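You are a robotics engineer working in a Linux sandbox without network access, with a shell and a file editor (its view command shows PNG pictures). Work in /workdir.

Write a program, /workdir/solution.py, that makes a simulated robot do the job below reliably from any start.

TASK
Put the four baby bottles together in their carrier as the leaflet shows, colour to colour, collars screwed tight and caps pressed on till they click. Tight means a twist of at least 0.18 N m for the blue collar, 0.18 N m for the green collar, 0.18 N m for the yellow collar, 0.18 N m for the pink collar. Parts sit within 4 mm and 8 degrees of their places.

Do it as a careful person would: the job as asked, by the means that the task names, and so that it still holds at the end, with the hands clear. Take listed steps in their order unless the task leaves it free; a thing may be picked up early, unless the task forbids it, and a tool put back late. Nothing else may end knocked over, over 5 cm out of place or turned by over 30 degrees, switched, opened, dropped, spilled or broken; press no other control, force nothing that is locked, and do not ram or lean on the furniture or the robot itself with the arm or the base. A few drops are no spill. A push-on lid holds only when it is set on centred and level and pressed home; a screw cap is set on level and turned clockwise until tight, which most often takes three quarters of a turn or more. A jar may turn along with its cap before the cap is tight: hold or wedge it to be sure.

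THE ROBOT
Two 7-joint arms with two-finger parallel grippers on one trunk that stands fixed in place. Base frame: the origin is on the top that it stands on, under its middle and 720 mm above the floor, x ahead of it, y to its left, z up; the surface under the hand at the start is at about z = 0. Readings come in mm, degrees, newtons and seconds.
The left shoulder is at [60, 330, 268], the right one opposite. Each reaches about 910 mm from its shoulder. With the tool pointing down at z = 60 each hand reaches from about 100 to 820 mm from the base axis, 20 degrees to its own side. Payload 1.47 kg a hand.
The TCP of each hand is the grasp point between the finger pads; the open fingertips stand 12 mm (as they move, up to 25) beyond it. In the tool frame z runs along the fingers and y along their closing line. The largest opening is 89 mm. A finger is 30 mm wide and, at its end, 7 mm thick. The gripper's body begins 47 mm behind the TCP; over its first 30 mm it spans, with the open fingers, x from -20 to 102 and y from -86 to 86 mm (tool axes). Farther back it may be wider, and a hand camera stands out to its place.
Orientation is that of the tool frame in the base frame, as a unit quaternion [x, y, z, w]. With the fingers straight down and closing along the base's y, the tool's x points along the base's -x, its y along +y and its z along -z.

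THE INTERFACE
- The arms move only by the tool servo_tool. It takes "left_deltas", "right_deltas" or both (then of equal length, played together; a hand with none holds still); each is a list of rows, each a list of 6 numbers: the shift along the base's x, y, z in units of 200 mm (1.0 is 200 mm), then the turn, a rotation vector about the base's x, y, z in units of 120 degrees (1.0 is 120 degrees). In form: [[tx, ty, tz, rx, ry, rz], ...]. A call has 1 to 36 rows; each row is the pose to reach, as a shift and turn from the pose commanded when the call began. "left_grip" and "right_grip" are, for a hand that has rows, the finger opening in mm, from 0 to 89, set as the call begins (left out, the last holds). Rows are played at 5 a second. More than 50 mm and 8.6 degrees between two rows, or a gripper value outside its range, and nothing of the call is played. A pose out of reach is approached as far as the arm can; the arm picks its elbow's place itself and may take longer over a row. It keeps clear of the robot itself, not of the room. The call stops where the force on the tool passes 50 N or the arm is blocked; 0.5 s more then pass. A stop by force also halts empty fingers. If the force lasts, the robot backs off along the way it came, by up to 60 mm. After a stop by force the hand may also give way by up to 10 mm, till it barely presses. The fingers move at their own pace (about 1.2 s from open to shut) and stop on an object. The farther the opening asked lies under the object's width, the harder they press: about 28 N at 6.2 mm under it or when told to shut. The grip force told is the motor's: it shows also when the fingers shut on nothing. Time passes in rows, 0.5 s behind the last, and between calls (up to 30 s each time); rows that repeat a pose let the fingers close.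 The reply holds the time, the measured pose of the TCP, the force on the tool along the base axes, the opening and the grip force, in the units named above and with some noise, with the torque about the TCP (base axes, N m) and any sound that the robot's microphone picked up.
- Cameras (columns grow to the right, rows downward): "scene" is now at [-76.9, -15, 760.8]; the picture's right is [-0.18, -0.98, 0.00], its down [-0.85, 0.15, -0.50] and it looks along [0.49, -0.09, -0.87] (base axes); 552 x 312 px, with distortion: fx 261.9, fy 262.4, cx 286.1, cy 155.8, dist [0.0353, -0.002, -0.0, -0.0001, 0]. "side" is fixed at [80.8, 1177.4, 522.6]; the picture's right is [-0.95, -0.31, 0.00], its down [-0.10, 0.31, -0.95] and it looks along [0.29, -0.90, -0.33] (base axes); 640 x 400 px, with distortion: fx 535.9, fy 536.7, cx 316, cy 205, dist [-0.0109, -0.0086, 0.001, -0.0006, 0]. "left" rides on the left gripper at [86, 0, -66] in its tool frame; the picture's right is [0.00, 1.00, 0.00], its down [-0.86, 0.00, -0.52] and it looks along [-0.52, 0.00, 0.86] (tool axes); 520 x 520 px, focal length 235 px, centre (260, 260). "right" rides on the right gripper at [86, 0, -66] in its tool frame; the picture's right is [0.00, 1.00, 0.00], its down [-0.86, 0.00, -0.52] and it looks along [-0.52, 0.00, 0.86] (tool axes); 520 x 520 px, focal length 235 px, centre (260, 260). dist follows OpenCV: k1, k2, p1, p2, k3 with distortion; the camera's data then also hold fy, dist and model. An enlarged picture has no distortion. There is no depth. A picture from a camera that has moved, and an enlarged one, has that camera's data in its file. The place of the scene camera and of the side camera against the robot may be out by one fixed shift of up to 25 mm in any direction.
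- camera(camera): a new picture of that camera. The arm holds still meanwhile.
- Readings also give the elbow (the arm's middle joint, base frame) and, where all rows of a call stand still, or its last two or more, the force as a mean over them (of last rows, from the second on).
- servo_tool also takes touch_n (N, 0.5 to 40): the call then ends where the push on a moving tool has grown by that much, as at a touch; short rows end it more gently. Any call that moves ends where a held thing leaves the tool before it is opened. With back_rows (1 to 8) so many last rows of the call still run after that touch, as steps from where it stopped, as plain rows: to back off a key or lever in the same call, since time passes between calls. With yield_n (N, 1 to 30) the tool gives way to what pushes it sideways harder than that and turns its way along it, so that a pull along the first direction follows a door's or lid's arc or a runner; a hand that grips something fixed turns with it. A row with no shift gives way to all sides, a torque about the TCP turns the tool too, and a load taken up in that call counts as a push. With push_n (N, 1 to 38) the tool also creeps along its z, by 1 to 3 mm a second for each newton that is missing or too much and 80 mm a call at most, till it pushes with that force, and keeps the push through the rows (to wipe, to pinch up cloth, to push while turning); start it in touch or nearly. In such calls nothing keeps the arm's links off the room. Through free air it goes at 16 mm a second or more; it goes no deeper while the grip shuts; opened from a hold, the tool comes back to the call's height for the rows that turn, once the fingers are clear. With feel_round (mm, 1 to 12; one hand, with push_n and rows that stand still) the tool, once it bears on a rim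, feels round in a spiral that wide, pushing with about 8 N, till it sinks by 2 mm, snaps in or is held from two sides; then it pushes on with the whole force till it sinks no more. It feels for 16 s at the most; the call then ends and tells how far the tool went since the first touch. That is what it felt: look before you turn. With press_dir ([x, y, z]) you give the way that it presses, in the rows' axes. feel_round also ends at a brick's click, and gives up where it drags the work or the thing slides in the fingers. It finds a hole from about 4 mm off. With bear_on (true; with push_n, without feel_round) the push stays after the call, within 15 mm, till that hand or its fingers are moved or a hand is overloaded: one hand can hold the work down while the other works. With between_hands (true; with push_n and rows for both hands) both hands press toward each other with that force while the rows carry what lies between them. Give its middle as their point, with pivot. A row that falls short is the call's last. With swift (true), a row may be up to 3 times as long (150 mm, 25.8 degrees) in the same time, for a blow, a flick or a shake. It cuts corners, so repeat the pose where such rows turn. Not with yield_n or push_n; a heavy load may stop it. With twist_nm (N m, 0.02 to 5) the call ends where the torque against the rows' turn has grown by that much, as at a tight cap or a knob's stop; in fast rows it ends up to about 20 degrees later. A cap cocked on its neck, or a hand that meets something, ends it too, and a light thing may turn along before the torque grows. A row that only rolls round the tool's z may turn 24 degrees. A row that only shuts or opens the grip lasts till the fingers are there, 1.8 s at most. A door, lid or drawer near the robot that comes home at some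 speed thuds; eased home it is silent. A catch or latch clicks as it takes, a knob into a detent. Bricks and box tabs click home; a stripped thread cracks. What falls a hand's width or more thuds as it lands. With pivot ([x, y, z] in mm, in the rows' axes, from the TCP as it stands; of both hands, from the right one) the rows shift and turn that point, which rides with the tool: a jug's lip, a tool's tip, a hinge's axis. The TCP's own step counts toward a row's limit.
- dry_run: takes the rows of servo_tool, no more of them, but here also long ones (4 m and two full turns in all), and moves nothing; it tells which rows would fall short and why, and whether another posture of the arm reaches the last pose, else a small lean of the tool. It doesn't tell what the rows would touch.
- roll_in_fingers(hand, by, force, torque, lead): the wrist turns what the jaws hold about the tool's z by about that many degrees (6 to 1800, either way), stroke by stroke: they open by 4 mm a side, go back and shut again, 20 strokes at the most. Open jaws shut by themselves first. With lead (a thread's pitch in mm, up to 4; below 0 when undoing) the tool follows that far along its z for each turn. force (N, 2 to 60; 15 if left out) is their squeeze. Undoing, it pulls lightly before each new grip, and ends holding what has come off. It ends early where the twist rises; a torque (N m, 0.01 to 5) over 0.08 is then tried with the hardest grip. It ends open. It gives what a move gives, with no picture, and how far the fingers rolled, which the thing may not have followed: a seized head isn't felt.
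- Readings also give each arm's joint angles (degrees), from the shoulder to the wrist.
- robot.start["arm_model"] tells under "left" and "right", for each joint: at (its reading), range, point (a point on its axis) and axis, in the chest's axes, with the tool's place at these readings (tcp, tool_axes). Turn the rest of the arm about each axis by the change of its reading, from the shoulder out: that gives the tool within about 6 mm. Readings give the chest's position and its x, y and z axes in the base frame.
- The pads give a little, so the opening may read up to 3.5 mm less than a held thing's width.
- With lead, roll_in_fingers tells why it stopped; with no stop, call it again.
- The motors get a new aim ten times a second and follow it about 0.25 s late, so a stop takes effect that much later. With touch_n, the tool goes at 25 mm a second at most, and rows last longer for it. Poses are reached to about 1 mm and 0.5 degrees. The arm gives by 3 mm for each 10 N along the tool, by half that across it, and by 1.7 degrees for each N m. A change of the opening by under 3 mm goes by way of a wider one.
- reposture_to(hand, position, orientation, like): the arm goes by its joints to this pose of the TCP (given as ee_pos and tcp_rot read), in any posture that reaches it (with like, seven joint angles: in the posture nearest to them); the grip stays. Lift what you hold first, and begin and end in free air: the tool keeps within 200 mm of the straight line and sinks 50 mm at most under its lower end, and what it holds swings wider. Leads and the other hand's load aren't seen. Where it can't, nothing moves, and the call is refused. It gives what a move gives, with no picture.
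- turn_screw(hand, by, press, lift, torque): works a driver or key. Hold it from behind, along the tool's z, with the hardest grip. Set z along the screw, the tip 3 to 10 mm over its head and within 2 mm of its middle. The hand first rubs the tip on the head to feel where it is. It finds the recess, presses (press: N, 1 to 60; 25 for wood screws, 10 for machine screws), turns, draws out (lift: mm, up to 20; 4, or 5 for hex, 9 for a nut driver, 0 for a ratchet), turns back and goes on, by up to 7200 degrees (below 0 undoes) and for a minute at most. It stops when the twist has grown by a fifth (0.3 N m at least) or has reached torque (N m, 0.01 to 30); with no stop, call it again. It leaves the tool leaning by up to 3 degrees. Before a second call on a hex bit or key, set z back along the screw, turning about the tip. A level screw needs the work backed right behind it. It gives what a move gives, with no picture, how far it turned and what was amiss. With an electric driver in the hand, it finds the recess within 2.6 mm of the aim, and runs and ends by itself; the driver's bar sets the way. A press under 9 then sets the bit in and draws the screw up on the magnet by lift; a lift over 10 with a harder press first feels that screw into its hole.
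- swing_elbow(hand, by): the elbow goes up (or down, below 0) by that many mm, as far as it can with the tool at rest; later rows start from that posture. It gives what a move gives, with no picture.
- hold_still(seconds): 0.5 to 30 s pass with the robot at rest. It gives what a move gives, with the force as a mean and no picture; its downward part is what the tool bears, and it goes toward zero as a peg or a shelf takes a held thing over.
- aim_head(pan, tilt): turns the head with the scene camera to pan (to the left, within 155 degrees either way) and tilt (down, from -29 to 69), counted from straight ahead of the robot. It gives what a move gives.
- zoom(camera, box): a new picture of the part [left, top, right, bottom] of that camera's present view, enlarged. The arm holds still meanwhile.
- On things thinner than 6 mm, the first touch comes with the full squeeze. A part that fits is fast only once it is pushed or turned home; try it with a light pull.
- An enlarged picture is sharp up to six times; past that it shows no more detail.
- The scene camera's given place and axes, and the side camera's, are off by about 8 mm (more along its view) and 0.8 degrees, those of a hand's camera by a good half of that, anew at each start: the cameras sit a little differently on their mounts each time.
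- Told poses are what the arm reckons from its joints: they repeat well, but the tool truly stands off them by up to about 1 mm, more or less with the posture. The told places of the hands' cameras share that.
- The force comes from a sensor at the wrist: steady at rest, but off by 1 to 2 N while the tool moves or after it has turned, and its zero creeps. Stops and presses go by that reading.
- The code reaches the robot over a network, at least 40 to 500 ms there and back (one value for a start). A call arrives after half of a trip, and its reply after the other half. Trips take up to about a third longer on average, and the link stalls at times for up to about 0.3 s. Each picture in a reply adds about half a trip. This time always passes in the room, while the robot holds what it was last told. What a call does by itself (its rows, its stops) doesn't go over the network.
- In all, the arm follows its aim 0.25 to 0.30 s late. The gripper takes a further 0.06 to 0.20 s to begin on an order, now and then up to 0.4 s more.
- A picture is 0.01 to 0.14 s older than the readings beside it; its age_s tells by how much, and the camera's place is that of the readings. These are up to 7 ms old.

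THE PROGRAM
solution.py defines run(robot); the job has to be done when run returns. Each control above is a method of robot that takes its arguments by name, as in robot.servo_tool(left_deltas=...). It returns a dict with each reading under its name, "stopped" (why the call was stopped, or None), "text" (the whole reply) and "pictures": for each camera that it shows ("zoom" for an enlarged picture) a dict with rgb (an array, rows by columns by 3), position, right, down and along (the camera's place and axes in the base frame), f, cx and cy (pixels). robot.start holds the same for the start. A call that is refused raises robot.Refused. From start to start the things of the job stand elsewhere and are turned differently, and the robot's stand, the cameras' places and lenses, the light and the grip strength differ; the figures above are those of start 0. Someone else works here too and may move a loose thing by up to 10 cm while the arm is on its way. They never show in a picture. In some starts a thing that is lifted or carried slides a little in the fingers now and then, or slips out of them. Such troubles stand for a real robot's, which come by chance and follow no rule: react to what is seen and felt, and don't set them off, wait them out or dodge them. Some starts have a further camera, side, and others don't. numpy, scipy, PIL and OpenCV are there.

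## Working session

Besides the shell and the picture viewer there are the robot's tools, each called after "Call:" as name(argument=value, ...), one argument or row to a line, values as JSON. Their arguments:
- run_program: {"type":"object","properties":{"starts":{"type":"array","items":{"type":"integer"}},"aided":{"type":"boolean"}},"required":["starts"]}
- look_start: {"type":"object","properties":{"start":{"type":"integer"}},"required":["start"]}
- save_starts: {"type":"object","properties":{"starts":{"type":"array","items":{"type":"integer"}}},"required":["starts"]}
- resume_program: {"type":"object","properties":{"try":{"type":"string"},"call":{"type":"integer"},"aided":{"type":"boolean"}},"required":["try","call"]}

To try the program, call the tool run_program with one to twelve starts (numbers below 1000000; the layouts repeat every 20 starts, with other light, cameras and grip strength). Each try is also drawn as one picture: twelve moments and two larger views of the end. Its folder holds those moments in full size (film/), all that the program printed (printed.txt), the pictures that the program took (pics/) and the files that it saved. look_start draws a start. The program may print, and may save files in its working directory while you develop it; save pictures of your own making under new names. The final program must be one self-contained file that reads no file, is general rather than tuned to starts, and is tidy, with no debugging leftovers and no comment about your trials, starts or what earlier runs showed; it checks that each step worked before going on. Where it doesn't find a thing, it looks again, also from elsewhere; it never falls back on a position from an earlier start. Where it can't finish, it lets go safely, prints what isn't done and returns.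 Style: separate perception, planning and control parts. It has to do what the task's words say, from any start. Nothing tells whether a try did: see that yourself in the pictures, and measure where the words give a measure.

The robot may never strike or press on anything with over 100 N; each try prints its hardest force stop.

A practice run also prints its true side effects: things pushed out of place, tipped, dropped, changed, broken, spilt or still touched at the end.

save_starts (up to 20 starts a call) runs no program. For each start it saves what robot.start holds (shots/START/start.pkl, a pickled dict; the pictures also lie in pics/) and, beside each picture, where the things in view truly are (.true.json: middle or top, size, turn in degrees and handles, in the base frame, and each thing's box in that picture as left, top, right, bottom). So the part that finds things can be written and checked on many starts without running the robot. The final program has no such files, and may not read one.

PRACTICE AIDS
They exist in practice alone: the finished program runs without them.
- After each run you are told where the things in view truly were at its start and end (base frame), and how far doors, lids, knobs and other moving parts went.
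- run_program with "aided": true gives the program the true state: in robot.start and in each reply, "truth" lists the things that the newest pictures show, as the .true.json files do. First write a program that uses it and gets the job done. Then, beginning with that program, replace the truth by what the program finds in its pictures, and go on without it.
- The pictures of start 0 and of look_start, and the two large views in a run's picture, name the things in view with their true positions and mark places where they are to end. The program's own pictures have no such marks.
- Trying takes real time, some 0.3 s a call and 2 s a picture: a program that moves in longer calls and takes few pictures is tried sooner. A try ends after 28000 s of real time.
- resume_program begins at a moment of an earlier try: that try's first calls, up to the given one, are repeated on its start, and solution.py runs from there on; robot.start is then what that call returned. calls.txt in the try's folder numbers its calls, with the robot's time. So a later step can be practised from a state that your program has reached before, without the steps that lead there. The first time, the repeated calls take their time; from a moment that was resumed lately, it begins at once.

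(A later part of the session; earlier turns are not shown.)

```bash
cd /workdir; cat src/g_job.py
```

```text
# ======================================================================================
# The job
# ======================================================================================

VANTAGES = (((330, 230, 330), 0, 8), ((420, 180, 330), 75, 0), ((400, 400, 330), 80, 5),
            ((400, 280, 330), 190, -8), ((380, 190, 300), 270, 0), ((280, 520, 330), 265, 0))
PARKING = ((180, 560, 350), 242, 0)


def on_side(hand, position, yaw, pitch):
    """A pose given for the left hand, mirrored for the right one."""
    side = 1 if hand == "left" else -1
    return Pose.facing(np.multiply(position, [1, side, 1]), side * yaw, 0, pitch)


def around(part, margin):
    """Points that enclose the part with a margin."""
    surface = part.surface()
    return surface + margin * unit(surface - part.middle)


class Mover:
    """Moves one arm at a time over the table, while the other waits at the side."""

    def __init__(self, robot, table, chains):
        readings = dict(robot.start)
        self.arms = {hand: Arm(robot, hand, readings) for hand in HANDS}
        self.planner = RoutePlanner(table, chains)
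        self.parked = set()

    def use(self, hand):
        for other in set(HANDS) - {hand}:
            self.park(other)
        self.parked.discard(hand)
        return self.arms[hand]

    def park(self, hand):
        if hand not in self.parked and not self.travel(self.arms[hand], on_side(hand, *PARKING)):
            raise Mishap(f"the {hand} arm finds no way to the side")
        self.parked.add(hand)

    def travel(self, arm, goal, opening=None, then=()):
        """Go to goal by a clear way, provided that the poses after it are in reach too; tells whether it went."""
        if not arm.grip and self._drift(arm) > 45:
            self.straighten(arm)
        return (self._go(arm, goal, opening, then)
                or self._drift(arm) > 15 and self.straighten(arm) and self._go(arm, goal, opening, then))

    def _go(self, arm, goal, opening=None, then=()):
        widest = max(arm.opening, opening or 0)
        routes = self.planner.routes(arm.hand, arm.pose, arm.joints, goal, widest, arm.grip and arm.grip.held)
        for route in islice(routes, 4):
            if arm.can_follow([*route, *then]):
                arm.follow(route, opening)
                return True
        return False

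    def _usual_posture(self, arm):
        joints, reached = self.planner.chains[arm.hand].solve([arm.pose])
        return joints[0] if reached[0] else arm.joints

    def _drift(self, arm):
        """How far the elbow has wandered from where the plans expect it."""
        return abs(arm.joints - self._usual_posture(arm))[2]

    def straighten(self, arm):
        """Bring the arm back to its usual posture, high over the table; tells whether that was possible."""
        base, pose = self.planner.chains[arm.hand].base, arm.pose
        offset = (pose.position - base) * [1, 1, 0]
        height = 390 if arm.grip else 310
        high = Pose.facing(base + np.clip(np.linalg.norm(offset), 280, 520) * unit(offset) + height * UP, pose.attitude[0])
        if not self._go(arm, high):
            return False
        with suppress(Mishap):
            arm.take_posture(self._usual_posture(arm))
        return self._drift(arm) < 15


class Scout:
    """Finds the things on the table and keeps their places up to date."""
    CLEAR = {"bottle": 0.5, "teat": 0.36, "collar": 0.6, "cap": 0.6}

    def __init__(self, table, mover):
        self.table, self.mover = table, mover
        self.random = np.random.default_rng(0)
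        self.disproved = []

    def _tour(self, hands=("right", "left"), scatter=0.0):
        """Bring the hands to places from which they see the table; yields a picture from each."""
        for hand, (position, yaw, pitch) in product(hands, VANTAGES):
            arm, stray = self.mover.use(hand), scatter * self.random.uniform(-1, 1, 4)
            if self.mover.travel(arm, on_side(hand, position + stray[:3] * [70, 70, 30], yaw + 20 * stray[3], pitch),
                                 None if arm.grip else 88):
                yield arm, arm.look()

    def _circle(self, place):
        """Bring the nearer hand over a place from several sides; yields a picture from each."""
        arm = self.mover.use(HANDS[int(place[1] < 0)])
        base = self.mover.planner.chains[arm.hand].base
        azimuth, radius = bearing(place - base), np.linalg.norm((place - base)[:2])
        for yaw in azimuth + np.array([180, 90, 270, 30]):
            for reach in np.clip(radius, 260, 640) - np.array([0, 80, 160]):
                pose = Pose.facing(base + reach * heading(azimuth) - 40 * heading(yaw) + 250 * UP, yaw)
                if self.mover.travel(arm, pose, 88):
                    yield arm, arm.look()
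                    break

    def survey(self, start):
        """Look the table over, set the cameras right by the carrier, and find all the things."""
        table, arms = self.table, self.mover.arms
        carrier = find_carrier([arm.view(start["pictures"][hand]) for hand, arm in arms.items()])
        for scatter in (0.0, 0.3, 0.6):
            views, close = [], []
            for arm, view in self._tour(scatter=scatter):
                views.append(view)
                carrier = carrier or find_carrier([view])
                if carrier and view.sees(wells := np.array([carrier.well(colour) for colour in COLOURS])).sum() >= 3:
                    close.append(arm.zoom(np.concatenate([wells + 60 * heading(a) for a in range(0, 360, 90)])))
            for arm in arms.values():
                arm.lens.wood = wood_tone([view.picture for view in views if view.lens is arm.lens])
            for view in views + close:
                view.recolour()
            carrier = find_carrier(views)
            if carrier:
                table.carrier = carrier = calibrate(views + close, carrier, ())
                if weigh(close, carrier, (), 1.0).score > 0.5:
                    break
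        if not table.carrier:
            raise Mishap("the carrier is nowhere to be seen")
        table.ground = Ground(views)
        table.leaflet = find_leaflet(views, table.ground)
        self._take_stock(views, 0.0, on_carrier=False)
        self.search()

    def search(self, near=None):
        """Look for the parts that are missing: round the given place first, then all over the table."""
        if not self.table.missing():
            return
        views = []
        for _, view in in_turn(self._circle(near) if near is not None else (), self._tour(scatter=1.0)):
            views.append(view)
            self._take_stock(views[-8:], 0.9 if len(views) < 3 else 0.7)
            if not self.table.missing():
                return
        self._take_stock(views, 0.0)

    def _take_stock(self, views, strictness, on_carrier=True):
        """Look in the pictures for the parts that are missing or are no longer where they were."""
        table = self.table
        if self._gone(views, table.carrier):
            self._refind_carrier(views)
        gone = [part for part in table.loose if self._gone(views, part)]
        wanted = table.missing() + [(part.kind, part.colour) for part in gone]
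        for sighting in self._find(views, wanted, gone, on_carrier) if wanted else []:
            part, clarity = sighting.part, sighting.score / self.CLEAR[sighting.part.kind]
            former = [old for old in table.loose if old in gone and old.name == part.name]
            doubted = any(old.name == part.name and overlapping(old, part) for old in self.disproved)
            if (part.kind, part.colour) in table.missing():
                table.loose += [part] if clarity > (1.0 if doubted else strictness) else []
            elif former and clarity > 0.9:
                table.loose[table.loose.index(former[0])] = part

    def _find(self, views, wanted, gone, on_carrier=True):
        table = self.table

        def allowed(spot):
            beside_carrier = table.carrier.distance(spot[None] * [1, 1, 0])[0] > 0
            return table.leaflet.distance(spot[None])[0] > -5 and (on_carrier or beside_carrier)

        seats = [replace(table.seat(kind, well), colour=paint) for (kind, paint), well in product(set(wanted), COLOURS)
                 if on_carrier and len(table.stacks[well]) == KINDS.index(kind)]
        return PartSearch(views, table.ground, table.things(*gone), allowed).find(wanted, seats)

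    def _gone(self, views, body):
        """Whether the pictures show the body's place well, and no sign of it."""
        evidence = weigh(best_views(views, body.middle, 3), body, self.table.things(body), 2.5)
        return evidence.points > 20 and evidence.outline < 0.15

    def _refind_carrier(self, views):
        table, carrier = self.table, find_carrier(views)
        if carrier:
            carrier = fit_body(views, carrier, (), ON_TABLE, (1.5, 1.0))
        if carrier and carrier.colours == table.carrier.colours and weigh(views, carrier, (), 1.5).score > 0.3:
            table.move_carrier(carrier)
            return True
        return False

    def examine(self, arm, part):
        """Take a close look at a loose part and round it; gives the part as it now is, or None."""
        table = self.table
        close, wide = arm.zoom(around(part, 18)), arm.look()
        table.loose.remove(part)
        seen = self._make_out(close, part)
        if not seen:
            sightings = self._find([close, wide], [(part.kind, part.colour)], [])
            clear = [s.part for s in sightings if s.score > 0.8 * self.CLEAR[part.kind]]
            seen = next(filter(None, (self._make_out(close, s.part) for s in sightings)), None) or next(iter(clear), None)
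        if not seen:
            self.disproved.append(part)
            self.search(part.middle)
            return None
        seen = (seen.upright() if seen.tilt < 2 else seen).above_table()
        table.loose.append(seen)
        self._take_stock([wide], 1.0)
        return seen if seen in table.loose else None

    def _make_out(self, view, guess, *gone):
        """The part near the guess that a close picture shows beyond doubt, or None."""
        others = self.table.things(*gone)
        part = fit_closely(view, guess, others, looseness(5, 5))
        plain = weigh([view], part, others, 1.0)
        sure = snugness(view, part, others) > SNUG - 0.03 and plain.score > 0.6 * self.CLEAR[part.kind] and plain.points > 20
        return part if sure else None

    def examine_held(self, arm, view):
        """Find how the part really sits in the fingers; tells whether the picture showed that."""
        pose = arm.pose
        part = fit_closely(view, pose.to_base(arm.grip.held), (), looseness([4, 1.2, 5], [1.5, 8, 1.5], pose.rotation))
        if snugness(view, part, ()) < SNUG - 0.03:
            return False
        arm.grip = replace(arm.grip, held=pose.to_tool(part))
        return True

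    def examine_seat(self, arm, view, colour):
        """Correct the places of the carrier and of what stands in that colour's well."""
        table = self.table
        held = [arm.pose.to_base(arm.grip.held)] if arm.grip else []
        others = table.parts() + held
        carrier = fit_body([view], table.carrier, others, looseness([4, 4, 0.05], [0.05, 0.05, 1.0]), (1.5, 1.0, 0.6, 0.4))
        evidence = weigh([view], carrier, others, 1.0)
        if evidence.score < 0.25:
            views = in_turn([arm.look()], (view for _, view in self._tour([arm.hand])))
            if not any(self._refind_carrier([view]) for view in views):
                raise Mishap("the carrier is nowhere to be seen")
            return evidence
        table.move_carrier(carrier)
        stack = table.stacks[colour]
        if stack:
            bottle = fit_body([view], stack[0], table.things(stack[0]) + held, looseness([1.2, 1.2, 0.3], 0.3), (0.7, 0.4, 0.3))
            stack[:] = [part.moved(np.eye(3), (bottle.middle - stack[0].middle) * [1, 1, 0]) for part in stack]
        return evidence

    def check_top(self, arm, colour):
        """Make sure by a close look that the top part in that colour's well sits as it should."""
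        table, expected = self.table, self.table.stacks[colour][-1]
        seen = self._make_out(arm.zoom(around(expected, 18)), expected, expected)
        if not seen or not seen.sits_at(expected):
            table.unseat(colour)
            table.loose += [seen] if seen else []
            raise Mishap(f"the {expected.name} does not sit in its place")


class Fitter:
    """Picks parts up, seats them, screws collars tight and presses caps on."""
    TIGHT = 0.18
    TRIES = np.array([[0, 0, 0], [0, 0, 0], [1, 0, 0], [-1, 0, 0], [0, 1, 0], [0, -1, 0]])
    LEEWAY = {"bottle": 3.5, "teat": 2.0, "collar": 2.0, "cap": 1.5}

    def __init__(self, table, chains, mover, scout):
        self.table, self.mover, self.scout = table, mover, scout
        self.planner = GripPlanner(table, chains)

    def fit(self, kind, colour):
        """Do one step of the leaflet for one bottle."""
        clicked = len(self.table.stacks[colour]) == KINDS.index(kind) and self.seat(kind, colour)
        if kind == "collar":
            self.tighten(colour)
        if kind == "cap" and not clicked:
            self.press_cap(colour)
        self.table.settle(kind, colour)

    def seat(self, kind, colour):
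        """Bring the part to that colour's well, if need be by way of another place; tells whether it clicked."""
        table, sort = self.table, Table.sort(kind, colour)
        for _ in range(12):
            if not any((part.kind, part.colour) == sort for part in table.loose):
                self.scout.search()
            seat = table.seat(kind, colour)
            part = min((p for p in table.loose if (p.kind, p.colour) == sort),
                       key=lambda p: np.linalg.norm(p.middle - seat.middle), default=None)
            if not part:
                raise Mishap(f"the {seat.name} is not to be seen")
            if part.sits_at(seat):
                table.loose.remove(part)
                table.stacks[colour].append(seat)
                return False
            transfer = self.planner.next_transfer(part, seat)
            if not transfer:
                raise Mishap(f"there is no way to take the {seat.name}")
            arm = self.mover.use(transfer.hand)
            if self.pick(arm, transfer):
                if transfer.goal is seat:
                    return self.insert(arm, kind, colour)
                self.set_down(arm, transfer.goal)
        raise Mishap(f"the {kind} for the {colour} bottle is not to be got hold of")

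    def pick(self, arm, transfer):
        """Take the part, unless it is out of reach or a close look calls for a new plan; tells whether it did."""
        grip, (_, planned, opening) = transfer.grip, transfer.pick
        if not self.mover.travel(arm, planned.backed(STAND_OFF), opening, then=[planned]):
            self.planner.shun(arm.hand, planned)
            return False
        part = self.scout.examine(arm, transfer.part)
        pose = part and grip.near(part, planned.rotation)
        if not pose or (pose.apart(planned) > (9, 8)).any():
            return False
        arm.follow([pose.backed(STAND_OFF - 10)])
        arm.feel(pose, 5)
        if arm.pose.apart(pose)[0] > 4:
            self.planner.shun(arm.hand, pose)
            arm.follow([pose.backed(STAND_OFF)])
            return False
        self.table.loose.remove(part)
        arm.set_opening(0)
        arm.grip = grip
        arm.check_grip()
        arm.follow([arm.pose.raised(25)])
        return True

    def _hover(self, arm, goal):
        """Carry the held part over goal; gives the stance from which it is to be left there."""
        for _ in range(4):
            stance = self.planner.stance(arm.hand, arm.grip, goal)
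            if not stance:
                break
            if self.mover.travel(arm, stance.pose.raised(LEAD_IN[goal.kind]), then=[stance.pose]):
                return stance
            self.planner.shun(arm.hand, stance.pose)
        raise Mishap(f"there is no way to put the {goal.name} down")

    @staticmethod
    def _let_go(arm, opening):
        arm.grip = None
        arm.set_opening(opening)
        arm.follow([arm.pose.backed(STAND_OFF)])

    def set_down(self, arm, goal):
        """Leave the held part on the table."""
        stance = self._hover(arm, goal)
        self.scout.examine_held(arm, arm.zoom(around(arm.pose.to_base(arm.grip.held), 14)))
        pose = arm.grip.near(goal, stance.pose.rotation)
        arm.follow([pose.raised(20)])
        arm.feel(pose.raised(-5), 3, stride=3)
        self.table.loose.append(arm.pose.to_base(arm.grip.held).above_table())
        self._let_go(arm, stance.opening)

    def insert(self, arm, kind, colour):
        """Set the held part in its place and let go of it; tells whether it clicked."""
        table, lead_in = self.table, LEAD_IN[kind]
        arm.clicked = False
        for aside in self.TRIES:
            stance = self._hover(arm, table.seat(kind, colour))
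            well = table.carrier.well(colour) + [45 * heading(a) for a in range(0, 360, 45)]
            view = arm.zoom(np.r_[around(arm.pose.to_base(arm.grip.held), 10), well])
            self.scout.examine_held(arm, view)
            if self.scout.examine_seat(arm, view, colour).score < 0.25:
                continue
            seat = table.seat(kind, colour)
            pose = arm.grip.near(seat, stance.pose.rotation)
            if (pose.apart(stance.pose) > (10, 8)).any():
                continue
            pose = Pose(pose.position + about(UP, pose.attitude[0]) @ aside * self.LEEWAY[kind], pose.rotation)
            arm.follow([pose.raised(lead_in - 5)])
            arm.feel(pose.raised(-2.5), 5, stride=5)
            if arm.pose.position[2] - pose.position[2] < 2.5:
                break
            arm.follow([pose.raised(lead_in)])
        else:
            raise Mishap(f"the {kind} does not go into its place on the {colour} bottle")
        if kind == "cap" and not arm.clicked:
            arm.feel(pose.raised(-10), 12, stride=2)
        table.stacks[colour].append(seat)
        self._let_go(arm, stance.opening)
        self.scout.check_top(arm, colour)
        return arm.clicked

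    def _come_over(self, part, tcp, opening):
        """Bring a hand straight over the part; gives the arm, its pose at tcp and how far it can turn from there."""
        for _ in range(3):
            stroke = self.planner.stroke(part, tcp, opening)
            if not stroke:
                break
            hand, pose, degrees = stroke
            arm = self.mover.use(hand)
            if self.mover.travel(arm, pose.raised(40), opening, then=[pose]):
                return arm, pose, degrees
            self.planner.shun(hand, pose)
        raise Mishap(f"the {part.name} cannot be reached from above")

    def tighten(self, colour):
        """Turn the collar, stroke by stroke, bearing down on it so that the bottle is wedged in its well."""
        stack = self.table.stacks[colour]
        over_foot = 12.0 + finger_reach(43.0)
        home = stack[0].origin[2] + Table.HOME["collar"] + over_foot
        arm, start, sweep = self._come_over(stack[2], stack[2].at(over_foot), 58)
        for _ in range(8):
            self._take_ring(arm, start)
            idle, nearly_home = arm.twist, arm.pose.position[2] < home + 5.5
            push = 35 if nearly_home else 20
            arm.bear_down(start.position, push)
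            turned, stopped = arm.turn(sweep, push_n=push, twist_nm=max(self.TIGHT + 0.08 - (arm.twist - idle), 0.1))
            height = arm.pose.position[2]
            start = start.raised(height - start.position[2])
            stack[2] = replace(stack[2], origin=start.position - over_foot * UP)
            arm.set_opening(58)
            arm.rise(30)
            if stopped and "torque" in stopped and height < home + 3:
                arm.follow([arm.pose.raised(30)])
                return
            arm.turn(-turned)
            arm.follow([start.raised(10)])
        raise Mishap(f"the {stack[2].name} does not get tight")

    @staticmethod
    def _take_ring(arm, pose):
        """Shut the fingers on the collar's upper ring, so that their tips stand over its shoulder."""
        for _ in range(4):
            arm.feel(pose.raised(1.0), 5)
            arm.set_opening(0)
            width = arm.opening
            if 40 < width < 45.5:
                return
            arm.set_opening(58)
            pose = pose.raised(-3.0 if width < 40 else 2.5)
        raise Mishap("the collar's ring is not to be felt")

    def press_cap(self, colour):
        """Press on the cap's top with the fingertips till it clicks."""
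        cap = self.table.stacks[colour][3]
        arm, top, _ = self._come_over(cap, cap.at(cap.shape.height + finger_reach(12)), 12)
        arm.feel(top.raised(-16), 22, stride=2)
        arm.follow([top.raised(30)])

    def recover(self):
        """After a mishap: put down what is still held, get clear, and find what has been lost."""
        for arm in (arm for hand, arm in self.mover.arms.items() if hand not in self.mover.parked):
            if arm.holding:
                with suppress(Mishap):
                    self._set_aside(arm)
            if arm.holding:
                with suppress(Mishap):
                    arm.feel(arm.pose.raised(-arm.pose.to_base(arm.grip.held).lowest - 5), 3)
            place = arm.pose.position
            with suppress(Mishap):
                self._let_go(arm, max(arm.opening, arm.grip.width + 12 if arm.grip else 0))
            with suppress(Mishap):
                self.scout.search(place)

    def _set_aside(self, arm):
        part = arm.pose.to_base(arm.grip.held)
        for spot in self.planner.free_spots(part):
            goal = replace(part, origin=spot, axis=UP)
            if self.planner.stance(arm.hand, arm.grip, goal):
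                return self.set_down(arm, goal)


def assemble(table, fitter):
    """Work through the leaflet's steps, each for all four bottles, taking up again whatever goes wrong."""
    setbacks = Counter()

    def due(step):
        kind, colour = step
        before = all((earlier, colour) in table.done for earlier in KINDS[:KINDS.index(kind)])
        return before and step not in table.done and setbacks[step] < 6

    def turn(step):
        kind, colour = step
        toward_supply = table.carrier.well(colour)[1] * (1 if kind in ("bottle", "teat") else -1)
        return KINDS.index(kind), setbacks[step] // 2, toward_supply

    while step := min(filter(due, product(KINDS, COLOURS)), key=turn, default=None):
        try:
            fitter.fit(*step)
        except Mishap as mishap:
            print(f"Setback: {mishap}.")
            setbacks[step] += 1
            fitter.recover()


def run(robot):
    table = Table()
    chains = {hand: Chain(robot.start["arm_model"][hand], robot.start["chest position"]) for hand in HANDS}
    mover = Mover(robot, table, chains)
    scout = Scout(table, mover)
    fitter = Fitter(table, chains, mover, scout)
    try:
        scout.survey(robot.start)
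        assemble(table, fitter)
    except Mishap as mishap:
        print(f"Stopping: {mishap}.")
    for hand in HANDS:
        with suppress(Mishap):
            mover.park(hand)
    undone = [f"{kind} of the {colour} bottle" for kind, colour in product(KINDS, COLOURS) if (kind, colour) not in table.done]
    print("Not done: " + ", ".join(undone) if undone else "All four bottles are put together.")
```

```bash
cd /workdir; ls runs | tail -12; ls runs/015_start0 | head -60; grep -n "MISHAP\|straighten\|heard\|tighten\|press_cap\|twist_nm" runs/015_start0/log.txt | cut -c1-260
```

```text
012_start4
012_start5
012_start7
013_start0
014_start0
014_start3
015_start0
015_start1
015_start10
015_start3
015_start5
015_start9
calls.txt
film
film.png
fits.pkl
log.txt
pics
printed.txt
solution.py
state_113.pkl
state_129.pkl
state_152.pkl
state_168.pkl
state_184.pkl
state_200.pkl
state_218.pkl
state_246.pkl
state_274.pkl
state_302.pkl
state_317.pkl
state_339.pkl
state_367.pkl
state_395.pkl
state_423.pkl
state_440.pkl
state_457.pkl
state_474.pkl
state_49.pkl
state_65.pkl
state_81.pkl
state_97.pkl
168:#147 [223] MISHAP the teat is not in the fingers, which stand at 0 mm
261:#218 [327] tighten ('blue',)
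267:#225 [343]    r 15 {'push_n': 20, 'twist_nm': 0.29}  [372.3  51.4 145.6] [96. -1. -1.] F [-0.9, -1.6, 20.6] Mz 0.03 w 43.3 q [ 74  10 -24 121   5  49 132] 
276:#234 [360]    r 15 {'push_n': 20, 'twist_nm': 0.27}  [372.6  51.9 142.1] [95. -2. -1.] F [-1.1, -1.1, 18.5] Mz 0.0 w 43.3 q [ 72  10 -22 121   4  48 132] 
285:#243 [375]    r 15 {'push_n': 35, 'twist_nm': 0.26}  [373.7  49.6 142.2] [-37.   1.   1.] F [0.5, -0.9, 0.9] Mz 0.04 w 43.3 q [ 56   9  -6 121   2  48 -94] stopped in row 3: the torque grew by the amount asked
326:#274 [421] tighten ('green',)
332:#281 [437]    r 15 {'push_n': 20, 'twist_nm': 0.27}  [372.6 -27.8 145. ] [89. -1.  0.] F [-1.5, -1.3, 20.1] Mz 0.02 w 43.3 q [ 38  -1   6 133  -1  47 136] 
341:#290 [454]    r 15 {'push_n': 35, 'twist_nm': 0.26}  [372.3 -27.3 141.5] [89. -1. -1.] F [-2.0, -1.8, 33.0] Mz 0.01 w 43.3 q [ 37  -1   7 133   0  46 136] 
350:#299 [470]    r 15 {'push_n': 35, 'twist_nm': 0.31}  [374.1 -29.7 142.2] [-45.   1.   0.] F [0.4, -0.4, -0.1] Mz 0.0 w 43.3 q [ 39  -1   4 133   1  46 -92] stopped in row 3: the torque grew by the amount asked
364:#312 [490]    r 20 {}  [ 362.6 -220.7  207.2] [-165.    0.    0.] F [-0.5, 0.4, -0.1] Mz 0.0 w 0.0 q [ 10 -28   9 147   4  61   1] heard: thud | stopped in row 15: the held thing left the tool
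365:#312 [490] MISHAP the yellow collar is not in the fingers, which stand at 0 mm
402:#339 [525] tighten ('yellow',)
408:#346 [541]    r 15 {'push_n': 20, 'twist_nm': 0.25}  [ 373.9 -108.8  144.9] [80. -1. -0.] F [-3.4, 0.5, 20.4] Mz 0.03 w 42.2 q [  8 -11  27 143   6  47 130] 
417:#355 [558]    r 15 {'push_n': 35, 'twist_nm': 0.25}  [ 374.  -108.2  141.3] [80. -1. -0.] F [-5.8, -2.7, 35.8] Mz 0.03 w 42.2 q [ 12 -10  24 143   5  46 131] 
426:#364 [573]    r 15 {'push_n': 35, 'twist_nm': 0.28}  [ 374.5 -110.   141.7] [-35.   0.  -0.] F [-0.8, -0.4, 0.8] Mz 0.01 w 42.2 q [  37  -10   -2  143    0   47 -110] stopped in row 3: the torque grew by the amount asked
467:#395 [614] tighten ('pink',)
473:#402 [630]    r 15 {'push_n': 20, 'twist_nm': 0.26}  [ 373.  -188.8  144.4] [69. -1. -0.] F [-2.9, -0.2, 18.8] Mz 0.04 w 43.3 q [-14 -23  39 150  18  49 121] 
482:#411 [647]    r 15 {'push_n': 35, 'twist_nm': 0.27}  [ 373.2 -189.2  141.4] [69. -1.  0.] F [-2.2, 0.2, 34.6] Mz 0.02 w 42.9 q [ -8 -21  32 150  14  48 124] 
491:#420 [662]    r 15 {'push_n': 35, 'twist_nm': 0.3}  [ 373.9 -189.3  141.9] [-62.   1.   0.] F [-0.3, 0.0, 0.0] Mz 0.01 w 42.2 q [ 31 -18  -7 151  -2  46 -92] stopped in row 3: the torque grew by the amount asked
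512:#437 [690]    r 6 {'touch_n': 12}  [374.8  52.5 151.8] [-135.    0.    1.] F [-1.2, -0.9, 13.1] Mz -0.01 w 49.2 q [ 37  10  14 119  -3  51   8] heard: snap
534:#454 [715]    r 8 {'touch_n': 12}  [375.1 -27.7 151.9] [-135.    0.    1.] F [0.0, 0.0, 9.8] Mz 0.0 w 48.8 q [ 31  -1  13 132   0  48  -2] heard: snap
556:#471 [741]    r 7 {'touch_n': 12}  [ 375.8 -107.8  150. ] [-135.   -0.    1.] F [-0.5, -0.3, 1.3] Mz 0.01 w 49.6 q [ 26 -11   9 142   3  47 -12] heard: snap | stopped in row 7: touch
578:#488 [764]    r 6 {'touch_n': 12}  [ 375.9 -187.9  154.1] [-150.   -0.  -10.] F [-0.1, -0.1, 0.6] Mz 0.0 w 49.6 q [ 18 -11   6 140   0  61  -6] heard: snap | stopped in row 6: touch
```

```bash
cd /workdir; for s in 1 3 9; do echo == $s; grep -n "MISHAP\|straighten\|heard\|press_cap\|twist_nm" runs/015_start$s/log.txt | sed 's/ q \[[^]]*\]//' | cut -c1-220; done
```

```text
== 1
163:#145 [231] straighten left drift 100
166:#148 [242] straighten -> True
277:#237 [382]    r 15 {'push_n': 20, 'twist_nm': 0.29}  [373.4 249.7 144.1] [107.  -1.   0.] F [-2.0, -1.7, 19.4] Mz 0.01 w 41.9 
286:#246 [400]    r 15 {'push_n': 35, 'twist_nm': 0.26}  [372.3 249.6 141.7] [107.  -2.  -1.] F [-2.8, -2.5, 33.9] Mz 0.0 w 41.9 
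295:#255 [416]    r 15 {'push_n': 35, 'twist_nm': 0.26}  [373.2 250.6 141.8] [-23.   2.   1.] F [-0.3, -0.4, 1.5] Mz -0.02 w 41.9 stopped in row 3: the torque grew by the amount asked
328:#285 [476]    r 15 {'push_n': 20, 'twist_nm': 0.28}  [373.4 170.9 145.2] [103.  -1.  -0.] F [-2.5, -1.4, 19.1] Mz 0.02 w 43.1 
337:#294 [493]    r 15 {'push_n': 20, 'twist_nm': 0.26}  [373.4 171.8 142.6] [103.  -2.  -1.] F [-2.3, 0.7, 18.1] Mz 0.0 w 43.1 
346:#303 [509]    r 15 {'push_n': 35, 'twist_nm': 0.26}  [374.9 169.3 142. ] [-31.   2.   1.] F [-0.2, -0.4, 0.4] Mz 0.0 w 43.1 stopped in row 3: the torque grew by the amount asked
377:#329 [556]    r 15 {'push_n': 20, 'twist_nm': 0.28}  [373.3  88.8 145.3] [98. -1. -0.] F [-0.7, -2.1, 20.1] Mz 0.03 w 43.1 
386:#338 [573]    r 15 {'push_n': 35, 'twist_nm': 0.28}  [371.3  91.8 141.6] [98. -2. -0.] F [-4.4, -1.0, 33.4] Mz 0.01 w 43.1 
395:#347 [589]    r 15 {'push_n': 35, 'twist_nm': 0.29}  [373.8  90.  142.1] [-36.   1.   1.] F [-0.3, -0.5, 0.5] Mz 0.01 w 43.1 stopped in row 3: the torque grew by the amount asked
434:#379 [641]    r 15 {'push_n': 20, 'twist_nm': 0.26}  [373.7  10.7 145.4] [93. -1. -0.] F [-1.1, -0.2, 18.1] Mz 0.01 w 43.1 
443:#388 [659]    r 15 {'push_n': 20, 'twist_nm': 0.26}  [373.6  11.6 142.7] [92. -1. -1.] F [-0.9, 1.9, 17.6] Mz 0.03 w 43.1 
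452:#397 [674]    r 15 {'push_n': 35, 'twist_nm': 0.25}  [375.    9.7 142. ] [-42.   2.   1.] F [-0.4, -0.6, 1.1] Mz -0.02 w 43.1 stopped in row 3: the torque grew by the amount asked
473:#414 [703]    r 6 {'touch_n': 12}  [375.7 254.8 152.9] [-120.    0.    1.] F [-0.2, -2.1, 11.3] Mz -0.01 w 49.6 heard: snap
495:#431 [734]    r 7 {'touch_n': 12}  [373.6 172.4 153.3] [-120.    0.    1.] F [-0.6, -1.9, 13.1] Mz 0.01 w 49.3 heard: snap
516:#447 [759]    r 11 {'touch_n': 5}  [373.2  89.9 152.6] [-120.    0.    0.] F [0.1, 0.1, -0.2] Mz 0.01 w 49.9 heard: snap | stopped in row 11: touch
538:#464 [785]    r 8 {'touch_n': 12}  [375.5  12.5 153.1] [-135.   -0.    1.] F [-0.4, -0.6, 0.7] Mz 0.0 w 49.9 heard: snap | stopped in row 8: touch
== 3
2:#2 [7] straighten right drift 59
5:#5 [11] straighten -> True
252:#213 [337]    r 15 {'push_n': 20, 'twist_nm': 0.25}  [373.4 152.7 145.4] [102.  -1.  -0.] F [-10.8, -6.3, 17.5] Mz 0.02 w 43.2 
261:#222 [355]    r 15 {'push_n': 35, 'twist_nm': 0.25}  [372.5 153.7 142.6] [102.  -1.  -1.] F [-12.9, -8.1, 32.8] Mz 0.02 w 43.2 
270:#231 [371]    r 15 {'push_n': 35, 'twist_nm': 0.26}  [375.9 150.6 142.5] [-28.   0.   1.] F [-2.9, -2.9, 2.1] Mz -0.02 w 43.2 stopped in row 3: the torque grew by the amount asked
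301:#257 [419]    r 15 {'push_n': 20, 'twist_nm': 0.26}  [374.   75.1 145.6] [98. -1.  0.] F [-10.3, -3.4, 18.8] Mz 0.02 w 42.0 
310:#266 [436]    r 15 {'push_n': 20, 'twist_nm': 0.28}  [374.2  73.1 142.7] [97. -1. -0.] F [-9.3, -4.2, 17.2] Mz 0.0 w 42.0 
319:#275 [452]    r 15 {'push_n': 35, 'twist_nm': 0.26}  [375.4  70.9 142.4] [-34.   0.   0.] F [-3.3, -2.8, 1.3] Mz 0.01 w 42.0 stopped in row 3: the torque grew by the amount asked
345:#294 [479] straighten right drift 45
348:#297 [484] straighten -> True
354:#304 [500]    r 15 {'push_n': 20, 'twist_nm': 0.27}  [374.2  -7.3 145.7] [91. -1. -0.] F [-8.4, -2.0, 16.4] Mz -0.01 w 43.2 
363:#313 [517]    r 15 {'push_n': 20, 'twist_nm': 0.27}  [374.3  -7.9 142.8] [90. -1. -1.] F [-10.1, -3.7, 18.7] Mz 0.03 w 43.2 
372:#322 [533]    r 15 {'push_n': 35, 'twist_nm': 0.24}  [376.5 -10.7 142.7] [-30.   1.   0.] F [-2.6, -3.1, 2.4] Mz 0.03 w 43.2 stopped in row 3: the torque grew by the amount asked
403:#348 [579]    r 15 {'push_n': 20, 'twist_nm': 0.27}  [374.6 -87.5 145.5] [83. -1. -0.] F [-7.4, -1.0, 18.2] Mz -0.01 w 43.2 
412:#357 [596]    r 15 {'push_n': 20, 'twist_nm': 0.26}  [374.  -88.  142.6] [82. -1. -0.] F [-5.5, -1.7, 17.1] Mz 0.0 w 43.2 
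421:#366 [612]    r 15 {'push_n': 35, 'twist_nm': 0.26}  [375.6 -89.9 142.5] [-50.   0.   1.] F [-3.2, -2.5, 2.2] Mz -0.01 w 43.2 stopped in row 3: the torque grew by the amount asked
442:#383 [644]    r 6 {'touch_n': 12}  [376.1 155.8 152.4] [-120.   -0.    0.] F [-0.8, -1.8, 12.0] Mz -0.02 w 50.4 heard: snap
464:#400 [672]    r 6 {'touch_n': 12}  [376.8  75.6 150.4] [-135.    1.    0.] F [-1.4, -2.0, 13.1] Mz 0.0 w 50.4 heard: snap
486:#417 [701]    r 6 {'touch_n': 12}  [377.7  -3.7 150.6] [-135.    0.   -0.] F [-1.7, -1.9, 12.6] Mz 0.01 w 50.4 heard: snap
508:#434 [729]    r 6 {'touch_n': 12}  [380.1 -85.4 152.7] [-150.   -0.   -1.] F [-0.3, -0.2, -0.9] Mz -0.01 w 49.9 heard: snap | stopped in row 6: touch
== 9
2:#2 [8] straighten right drift 50
5:#5 [11] straighten -> True
159:#140 [266] straighten left drift 60
162:#143 [276] straighten -> True
172:#153 [294] MISHAP the blue bottle is not in the fingers, which stand at 0 mm
176:#155 [297] straighten left drift 110
179:#158 [306] straighten -> True
325:#270 [497]    r 15 {'push_n': 20, 'twist_nm': 0.27}  [352.7 135.3 144.8] [103.  -1.  -0.] F [-1.3, 0.4, 18.5] Mz 0.04 w 42.0 
334:#279 [516]    r 15 {'push_n': 35, 'twist_nm': 0.29}  [352.1 135.3 142.2] [103.  -2.  -1.] F [-1.9, -0.9, 32.7] Mz 0.05 w 42.0 
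343:#288 [532]    r 15 {'push_n': 35, 'twist_nm': 0.28}  [353.2 136.  142.2] [-29.   1.   1.] F [0.1, -0.3, 1.4] Mz 0.02 w 42.0 stopped in row 3: the torque grew by the amount asked
374:#314 [583]    r 15 {'push_n': 20, 'twist_nm': 0.27}  [354.8  56.6 145.6] [98. -1.  0.] F [-1.6, -2.0, 18.0] Mz 0.03 w 43.2 
383:#323 [601]    r 15 {'push_n': 20, 'twist_nm': 0.27}  [354.7  57.9 142.9] [98. -1. -0.] F [-2.0, 0.2, 19.6] Mz 0.02 w 43.2 
392:#332 [618]    r 15 {'push_n': 35, 'twist_nm': 0.28}  [356.   55.7 142.5] [-36.   1.   1.] F [0.5, 0.1, 1.3] Mz 0.0 w 42.8 stopped in row 3: the torque grew by the amount asked
423:#358 [668]    r 15 {'push_n': 20, 'twist_nm': 0.25}  [358.1 -22.8 144.9] [91. -1. -1.] F [-1.8, 1.1, 18.9] Mz 0.01 w 42.4 
432:#367 [687]    r 15 {'push_n': 35, 'twist_nm': 0.28}  [358.3 -23.1 141.6] [91. -1. -0.] F [-3.9, -1.4, 33.3] Mz 0.04 w 42.0 
441:#376 [703]    r 15 {'push_n': 35, 'twist_nm': 0.27}  [358.7 -23.9 142.3] [-41.   1.   0.] F [-0.5, -0.7, 1.8] Mz 0.01 w 42.0 stopped in row 3: the torque grew by the amount asked
472:#402 [752]    r 15 {'push_n': 20, 'twist_nm': 0.27}  [ 359.9 -104.3  145.7] [82. -1. -1.] F [-0.8, 0.8, 17.3] Mz 0.0 w 43.2 
481:#411 [770]    r 15 {'push_n': 20, 'twist_nm': 0.27}  [ 360.  -102.9  143.5] [82. -1. -1.] F [-1.1, 2.4, 18.7] Mz -0.01 w 42.8 
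490:#420 [788]    r 15 {'push_n': 35, 'twist_nm': 0.33}  [ 360.2 -105.3  142.1] [-103.    0.    3.] F [-0.3, -1.0, 2.2] Mz 0.02 w 42.0 stopped in row 6: the torque grew by the amount asked
516:#440 [824] press_cap ('blue',)
518:#443 [836]    r 29 {'touch_n': 22}  [355.4 139.9 188.8] [13.  0. -0.] F [0.1, -0.7, 1.0] Mz 0.01 w 12.4 heard: snap | stopped in row 29: touch
537:#458 [866]    r 7 {'touch_n': 12}  [355.5  58.3 152.3] [-120.    0.    1.] F [-0.2, -0.4, 1.2] Mz 0.0 w 50.0 heard: snap | stopped in row 7: touch
559:#475 [894]    r 6 {'touch_n': 12}  [359.7 -21.4 151.1] [-135.    1.   -0.] F [-0.1, -0.1, -0.1] Mz -0.01 w 49.2 heard: snap | stopped in row 6: touch
581:#492 [920]    r 6 {'touch_n': 12}  [ 362.1 -102.3  151. ] [-150.   -1.   -1.] F [0.0, -0.2, 0.3] Mz -0.01 w 50.4 heard: snap | stopped in row 6: touch
```

```bash
cd /workdir; cat runs/015_start5/printed.txt; grep -n "fit (" runs/015_start5/log.txt | tail -6; awk '/fit \(.cap., .pink/{f=1} f' runs/015_start5/log.txt | sed 's/ q \[[^]]*\]//' | cut -c1-230 | head -90
```

```text
Setback: the pink cap is not in the fingers, which stand at 0 mm.
Setback: the cap does not go into its place on the pink bottle.
Setback: the cap does not go into its place on the pink bottle.
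Setback: the cap does not go into its place on the pink bottle.
ABORTED by the development limits
calls 633 pics 133 clock 1103 real 2213 cpu 81 MB 378 cpus 2
462:#403 [758] fit ('cap', 'yellow')
484:#420 [790] fit ('cap', 'pink')
503:#435 [815] fit ('cap', 'pink')
576:#489 [888] fit ('cap', 'pink')
671:#560 [989] fit ('cap', 'pink')
747:#617 [1068] fit ('cap', 'pink')
#420 [790] fit ('cap', 'pink')
#420 [790] next_transfer -> right pink cap [ 357.2 -544.6   23.6] t1.4  lean 0 cost 0.0 open 63 goal [ 367.2 -179.5  142.5] t0
#422 [796]    r 18 {'right_grip': 63.0}  [ 357.3 -542.1   98.9] [149.   1.   0.] F [0.1, 0.6, -0.6] Mz 0.0 w 62.8 
#423 [796]   zoom 82
#424 [796]   camera 83
#424 [796] close snug 0.50 score 0.92/94 pink cap [ 357.9 -544.9   23.5] t0.4  moved [ 0.7 -0.4 -0. ]
#425 [798]    r 2 {}  [ 358.1 -544.3   89.5] [149.   0.   0.] F [0.1, 0.6, -0.5] Mz 0.01 w 62.8 
#426 [802]    r 8 {'touch_n': 5}  [ 357.9 -545.4   33.8] [149.  -0.  -0.] F [-0.1, -0.1, -0.1] Mz 0.0 w 62.8 
#427 [804]    r 1 {'right_grip': 0.0}  [ 358.1 -545.5   34. ] [149.  -0.  -0.] F [-0.2, -0.1, 0.4] Mz 0.0 w 48.8 
#428 [805]    r 3 {}  [ 357.9 -545.2   58.8] [149.  -0.  -0.] F [0.1, 0.2, 0.1] Mz -0.01 w 48.8 
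#430 [810]    r 19 {}  [ 368.8 -272.4  170.2] [-166.    0.    1.] F [1.0, 0.4, 1.9] Mz -0.03 w 0.0 stopped in row 15: the held thing left the tool
#430 [810] MISHAP the pink cap is not in the fingers, which stand at 0 mm
#431 [812]    r 1 {'right_grip': 61.44}  [ 367.6 -273.5  168.5] [-166.    0.    0.] F [0.3, 0.0, 0.2] Mz 0.0 w 61.2 
#432 [813]    r 3 {}  [ 367.3 -273.8  233.9] [-166.    0.    0.] F [0.1, -0.1, -0.1] Mz -0.01 w 61.2 
#432 [813] search [('cap', 'pink')] [ 368.8 -272.4  170.2]
#434 [815]    r 3 {'right_grip': 88.0}  [ 408.5 -264.6  249.1] [-170.   -0.   -0.] F [0.0, -0.3, -0.2] Mz -0.01 w 88.5 
#435 [815]   camera 84
#435 [815] _find -> 1 views, gone [] 0.73 pink cap [ 266.2 -365.7   31. ] t0.9 
#435 [815] search -> [] pink cap [ 266.2 -365.7   31. ] t0.9 
#435 [815] fit ('cap', 'pink')
#435 [815] next_transfer -> right pink cap [ 266.2 -365.7   31. ] t0.9  lean -10 cost 1.1 open 63 goal [ 367.2 -179.5  142.5] t0
#437 [820]    r 9 {'right_grip': 63.0}  [ 276.8 -365.3  108.7] [176.   1. -10.] F [0.1, -0.1, 0.0] Mz -0.01 w 63.2 
#438 [820]   zoom 85
#439 [820]   camera 86
#439 [820] close snug 0.34 score 0.84/96 pink cap [ 275.8 -361.1   41.7] t10.7  moved [ 9.6  4.6 10.7]
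#439 [820] next_transfer -> right pink cap [ 275.8 -361.1   41.7] t10.7  lean 0 cost 0.3 open 63 goal [ 367.2 -179.5  142.5] t0
#441 [823]    r 3 {'right_grip': 63.0}  [ 290.  -364.9  115.9] [167.   0. -10.] F [0.2, -0.3, 0.1] Mz -0.02 w 63.2 
#442 [823]   zoom 87
#443 [823]   camera 88
#443 [823] close snug 0.35 score 0.82/90 pink cap [ 277.  -361.8   42.2] t13.2  moved [ 1.2 -0.7  0.6]
#444 [826]    r 2 {}  [ 291.7 -365.9  106. ] [167.  -1. -13.] F [0.3, -0.2, 0.2] Mz -0.01 w 63.2 
#445 [829]    r 8 {'touch_n': 5}  [ 278.8 -362.5   53.2] [167.  -1. -13.] F [-0.5, 0.5, -0.2] Mz 0.01 w 63.2 
#446 [831]    r 1 {'right_grip': 0.0}  [ 278.9 -362.6   53.3] [167.  -1. -13.] F [-0.5, 0.0, 0.2] Mz 0.01 w 50.5 
#447 [833]    r 3 {}  [ 278.7 -362.5   76.9] [167.  -1. -13.] F [-0.3, 0.2, -0.5] Mz 0.0 w 50.5 
#449 [837]    r 13 {}  [ 367.4 -179.1  205.6] [-150.   -0.    0.] F [-0.7, 0.4, -0.3] Mz 0.0 w 50.5 
#450 [837]   zoom 89
#450 [837] close snug 0.32 score 0.66/67 pink cap [ 367.4 -178.3  191. ] t8.3  moved [-0.   0.8 -3.9]
#450 [837] examine_held -> True origin [-2.9 -0.  37.3] lean 8.2 roll -1.7
#450 [837] examine_seat -> 0.43 carrier [377.7 -58.8   0. ] 85.2 pink bottle [ 367.4 -178.    63. ] t0.0 ERR [0.4 1.  0. ] tilt 0
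#452 [840]    r 3 {}  [ 366.3 -180.3  208.9] [-150.   -2.    8.] F [0.0, 0.1, -0.2] Mz 0.01 w 50.5 
#453 [840]   zoom 90
#453 [840] close snug 0.32 score 0.67/65 pink cap [ 368.2 -178.8  194.5] t1.9  moved [ 0.3 -0.7 -0.1]
#453 [840] examine_held -> True origin [-3.1  0.  37.4] lean 8.5 roll 0.1
#453 [840] examine_seat -> 0.35 carrier [377.6 -58.7   0. ] 85.1 pink bottle [ 367.2 -178.1   63. ] t0.0 ERR [0.2 0.9 0. ] tilt 0
#454 [843]    r 2 {}  [ 365.  -179.4  204.1] [-150.    0.    9.] F [-0.1, 0.3, 0.1] Mz 0.01 w 50.5 
#455 [844]    r 11 {'touch_n': 5}  [ 365.1 -179.   202.7] [-150.    0.    9.] F [-0.5, -0.1, 0.4] Mz -0.01 w 50.5 stopped in row 2: touch
#456 [845]    r 2 {}  [ 364.8 -179.9  208.8] [-150.    0.    8.] F [-0.3, -0.2, -0.2] Mz 0.0 w 50.5 
#458 [847]    r 2 {}  [ 365.  -179.   208.7] [-150.    0.    9.] F [-0.4, -0.1, 0.3] Mz -0.01 w 50.5 
#459 [847]   zoom 91
#459 [847] close snug 0.31 score 0.67/65 pink cap [ 367.3 -177.8  194.6] t0.3  moved [0.2 0.1 0.3]
#459 [847] examine_held -> True origin [-2.9 -0.  37.1] lean 8.6 roll 0.3
#459 [847] examine_seat -> 0.36 carrier [377.9 -58.7   0. ] 85.1 pink bottle [ 367.5 -178.1   63. ] t0.0 ERR [0.5 0.9 0. ] tilt 0
#460 [850]    r 2 {}  [ 363.4 -180.   203.8] [-150.    0.    9.] F [-0.2, -0.1, -0.4] Mz -0.01 w 50.5 
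#461 [851]    r 11 {'touch_n': 5}  [ 364.1 -179.9  202.1] [-150.    0.    9.] F [0.0, 0.6, 0.2] Mz 0.0 w 50.5 stopped in row 2: touch
#462 [852]    r 2 {}  [ 363.4 -180.1  208.7] [-150.    1.    9.] F [0.1, 0.1, 0.0] Mz 0.01 w 50.5 
#464 [854]    r 2 {}  [ 364.6 -179.3  208.5] [-150.    0.    9.] F [0.0, 0.0, 0.0] Mz 0.02 w 50.5 
#465 [854]   zoom 92
#465 [854] close snug 0.31 score 0.66/66 pink cap [ 366.7 -178.2  193.9] t0.4  moved [-0.3 -0.2 -0.4]
#465 [854] examine_held -> True origin [-3.1  0.  37.5] lean 8.2 roll 0.1
#465 [854] examine_seat -> 0.35 carrier [377.9 -58.6   0. ] 85.1 pink bottle [ 367.4 -178.    63. ] t0.0 ERR [0.4 1.  0. ] tilt 0
#466 [857]    r 2 {}  [ 367.  -178.8  204.2] [-150.    0.    8.] F [0.1, 0.3, 0.0] Mz 0.0 w 50.5 
#467 [858]    r 11 {'touch_n': 5}  [ 367.7 -177.9  203.8] [-150.    0.    8.] F [-0.4, 0.1, 0.7] Mz 0.0 w 50.5 stopped in row 3: touch
#468 [859]    r 2 {}  [ 365.9 -179.   209. ] [-150.    0.    8.] F [-0.4, 0.0, -0.1] Mz -0.01 w 50.5 
#470 [861]    r 2 {}  [ 365.9 -179.   208.9] [-150.    0.    8.] F [-0.3, -0.2, 0.1] Mz -0.01 w 50.5 
#471 [861]   zoom 93
#471 [861] close snug 0.31 score 0.67/65 pink cap [ 368.2 -177.6  194.9] t0.5  moved [0.3 0.4 0.6]
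#471 [861] examine_held -> True origin [-2.9 -0.1 37. ] lean 8.9 roll 0.1
#471 [861] examine_seat -> 0.36 carrier [378.  -58.7   0. ] 85.1 pink bottle [ 367.6 -178.1   63. ] t0.0 ERR [0.6 0.9 0. ] tilt 0
#472 [864]    r 2 {}  [ 365.5 -181.4  203.1] [-150.    0.    9.] F [-0.3, -0.1, 0.0] Mz 0.0 w 50.5 
#473 [865]    r 11 {'touch_n': 5}  [ 366.1 -180.5  203.3] [-150.    0.    9.] F [0.4, 0.4, 1.2] Mz -0.01 w 50.5 stopped in row 3: touch
#474 [866]    r 2 {}  [ 365.9 -181.3  208.2] [-150.    0.    9.] F [-0.1, 0.2, -0.6] Mz -0.01 w 50.5 
#476 [868]    r 2 {}  [ 364.2 -179.3  208.1] [-150.   -0.    9.] F [0.5, 0.0, -0.1] Mz 0.01 w 50.5 
#477 [868]   zoom 94
#477 [868] close snug 0.30 score 0.66/65 pink cap [ 365.8 -178.3  192.9] t0.8  moved [-0.7 -0.4 -1.2]
#477 [868] examine_held -> False origin [-2.9 -0.1 37. ] lean 8.9 roll 0.1
#477 [868] examine_seat -> 0.36 carrier [377.8 -58.5   0. ] 85.1 pink bottle [ 367.4 -177.9   63. ] t0.0 ERR [0.4 1.1 0. ] tilt 0
#478 [871]    r 2 {}  [ 364.9 -178.1  203.8] [-150.    0.    9.] F [0.2, 0.1, -0.2] Mz 0.0 w 50.5 
#479 [872]    r 11 {'touch_n': 5}  [ 365.  -177.8  203.3] [-150.    0.    9.] F [0.2, 0.1, 0.5] Mz 0.01 w 50.5 stopped in row 3: touch
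#480 [874]    r 2 {}  [ 363.7 -178.6  208.4] [-150.    0.    9.] F [-0.1, 0.3, 0.1] Mz 0.0 w 50.5 
#480 [874] MISHAP the cap does not go into its place on the pink bottle
#482 [878]    r 14 {}  [ 481.8 -133.8   88.7] [-60.   0.   9.] F [0.0, -0.3, 0.0] Mz 0.0 w 50.5 
#483 [878]   zoom 95
#483 [878] close snug 0.32 score 0.75/68 pink cap [ 480.7 -132.1   72.4] t0.3  moved [ 0.3 -0.7 -2.3]
#483 [878] examine_held -> True origin [-4.  -0.5 39.2] lean 8.9 roll 0.7
#484 [881]    r 3 {}  [ 481.1 -134.4   59.1] [-60.   0.   9.] F [0.3, -0.2, 0.1] Mz 0.01 w 50.5 
#485 [883]    r 10 {'touch_n': 3}  [ 481.2 -134.    49.7] [-60.   0.   9.] F [-0.4, -0.7, 0.8] Mz -0.01 w 50.5 stopped in row 6: touch
#486 [884]    r 1 {'right_grip': 63.0}  [ 480.9 -134.1   49.4] [-60.   1.   9.] F [-0.6, -0.3, 0.3] Mz -0.02 w 63.2 
#487 [886]    r 3 {}  [ 486.  -143.6  113.7] [-60.   1.   9.] F [-0.4, -0.3, 0.1] Mz -0.02 w 63.2 
#488 [887]    r 1 {'right_grip': 63.2}  [ 485.7 -143.3  113.3] [-60.   1.   9.] F [-0.2, -0.3, 0.2] Mz -0.01 w 63.2 
#489 [888]    r 3 {}  [ 489.9 -153.7  177.9] [-60.   1.   9.] F [-0.5, -0.3, -0.3] Mz -0.02 w 63.2 
```

```bash
cd /workdir; cat exp/fits.py exp/show.py exp/tp.sh exp/tf.sh; ls exp
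```

```text
import sys; sys.path.insert(0,'/workdir/exp')
from h import *
import json
from PIL import Image
def obj(x):
    if isinstance(x,list): return [obj(y) for y in x]
    if isinstance(x,tuple) and x and x[0] in('Part','Carrier','Leaflet'): return getattr(B,x[0])(**x[1])
    return x
def loadpic(run,n):
    f=glob.glob(f'{run}/pics/{n:03d}_*.json'); f=[g for g in f if 'true' not in g][0]
    p=json.load(open(f)); p['rgb']=np.array(Image.open(f[:-5]+'.png').convert('RGB')); return p
def recs(run):
    R=pickle.load(open(run+'/fits.pkl','rb'))
    return [{k:obj(v) for k,v in r.items()} for r in R]
def viewof(run,r):
    have=sorted((int(os.path.basename(f).split('_')[0]),f) for f in glob.glob(run+'/pics/*.png'))
    have=[h for h in have if h[0]>0]
    k=r['pic']-1
    while 'zoom' not in have[k][1]: k-=1
    p=loadpic(run,have[k][0])
    lens=B.Lens.__new__(B.Lens); vars(lens).update(r['lens'])
    v=B.View(p,lens,r['tcp'],r['opening']); v.rgb=p['rgb']; return v
def true_of(r,part):
    key={"bottle": part.colour + " baby", "teat": "teat", "collar": part.colour + " collar", "cap": part.colour + " bottle cap"}[part.kind]
    c=[t for t in r['truth'] if key in t['name']]
    return min(c,key=lambda t:np.linalg.norm(part.middle-t['centre'])) if c else None
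from fits import *
from built import *
run=sys.argv[1]; ns=list(map(int,sys.argv[2:])); ims=[]; lab=[]
for r in recs(run):
    if r['n'] in ns:
        v=viewof(run,r); ims.append(draw(v,[r['result']],r['others'],spacing=2.5)); lab.append(f"{r['n']} t{r['result'].tilt:.0f}")
tools.montage(ims[:12],4,'view/a.png',0.7,lab)
cd /workdir; ./build.sh; export OMP_NUM_THREADS=1 OPENBLAS_NUM_THREADS=1; (timeout 550 python exp/t_plan.py 0 1 2 3 4 5 7 8 > /tmp/o1 2>&1 &  timeout 550 python exp/t_plan.py 9 10 11 12 14 15 17 > /tmp/o2 2>&1; wait); cat /tmp/o1 /tmp/o2
cd /workdir; ./build.sh; (timeout 500 python exp/t_find.py 0 1 2 3 4 5 7 8 > /tmp/o1 2>&1 &  timeout 500 python exp/t_find.py 9 10 11 12 14 15 17 > /tmp/o2 2>&1; wait); cat /tmp/o1 /tmp/o2
ba.py
cal.py
col.py
dbg.py
dbg2.py
e1.py
e2.py
e3.py
e4.py
e5.py
fing.py
fingers_class.txt
fits.py
h.py
kin.py
lib.py
modes.py
prof.py
prof2.py
prof3.py
prof4.py
shape0.py
show.py
t_find.py
t_plan.py
tf.sh
tp.sh
v1.py
v10.py
v11.py
v12.py
v13.py
v2.py
v3.py
v4.py
v5.py
v5b.py
v6.py
v7.py
v8.py
v9.py
w1.py
w2.py
w3.py
w4.py
wellfit.py
```

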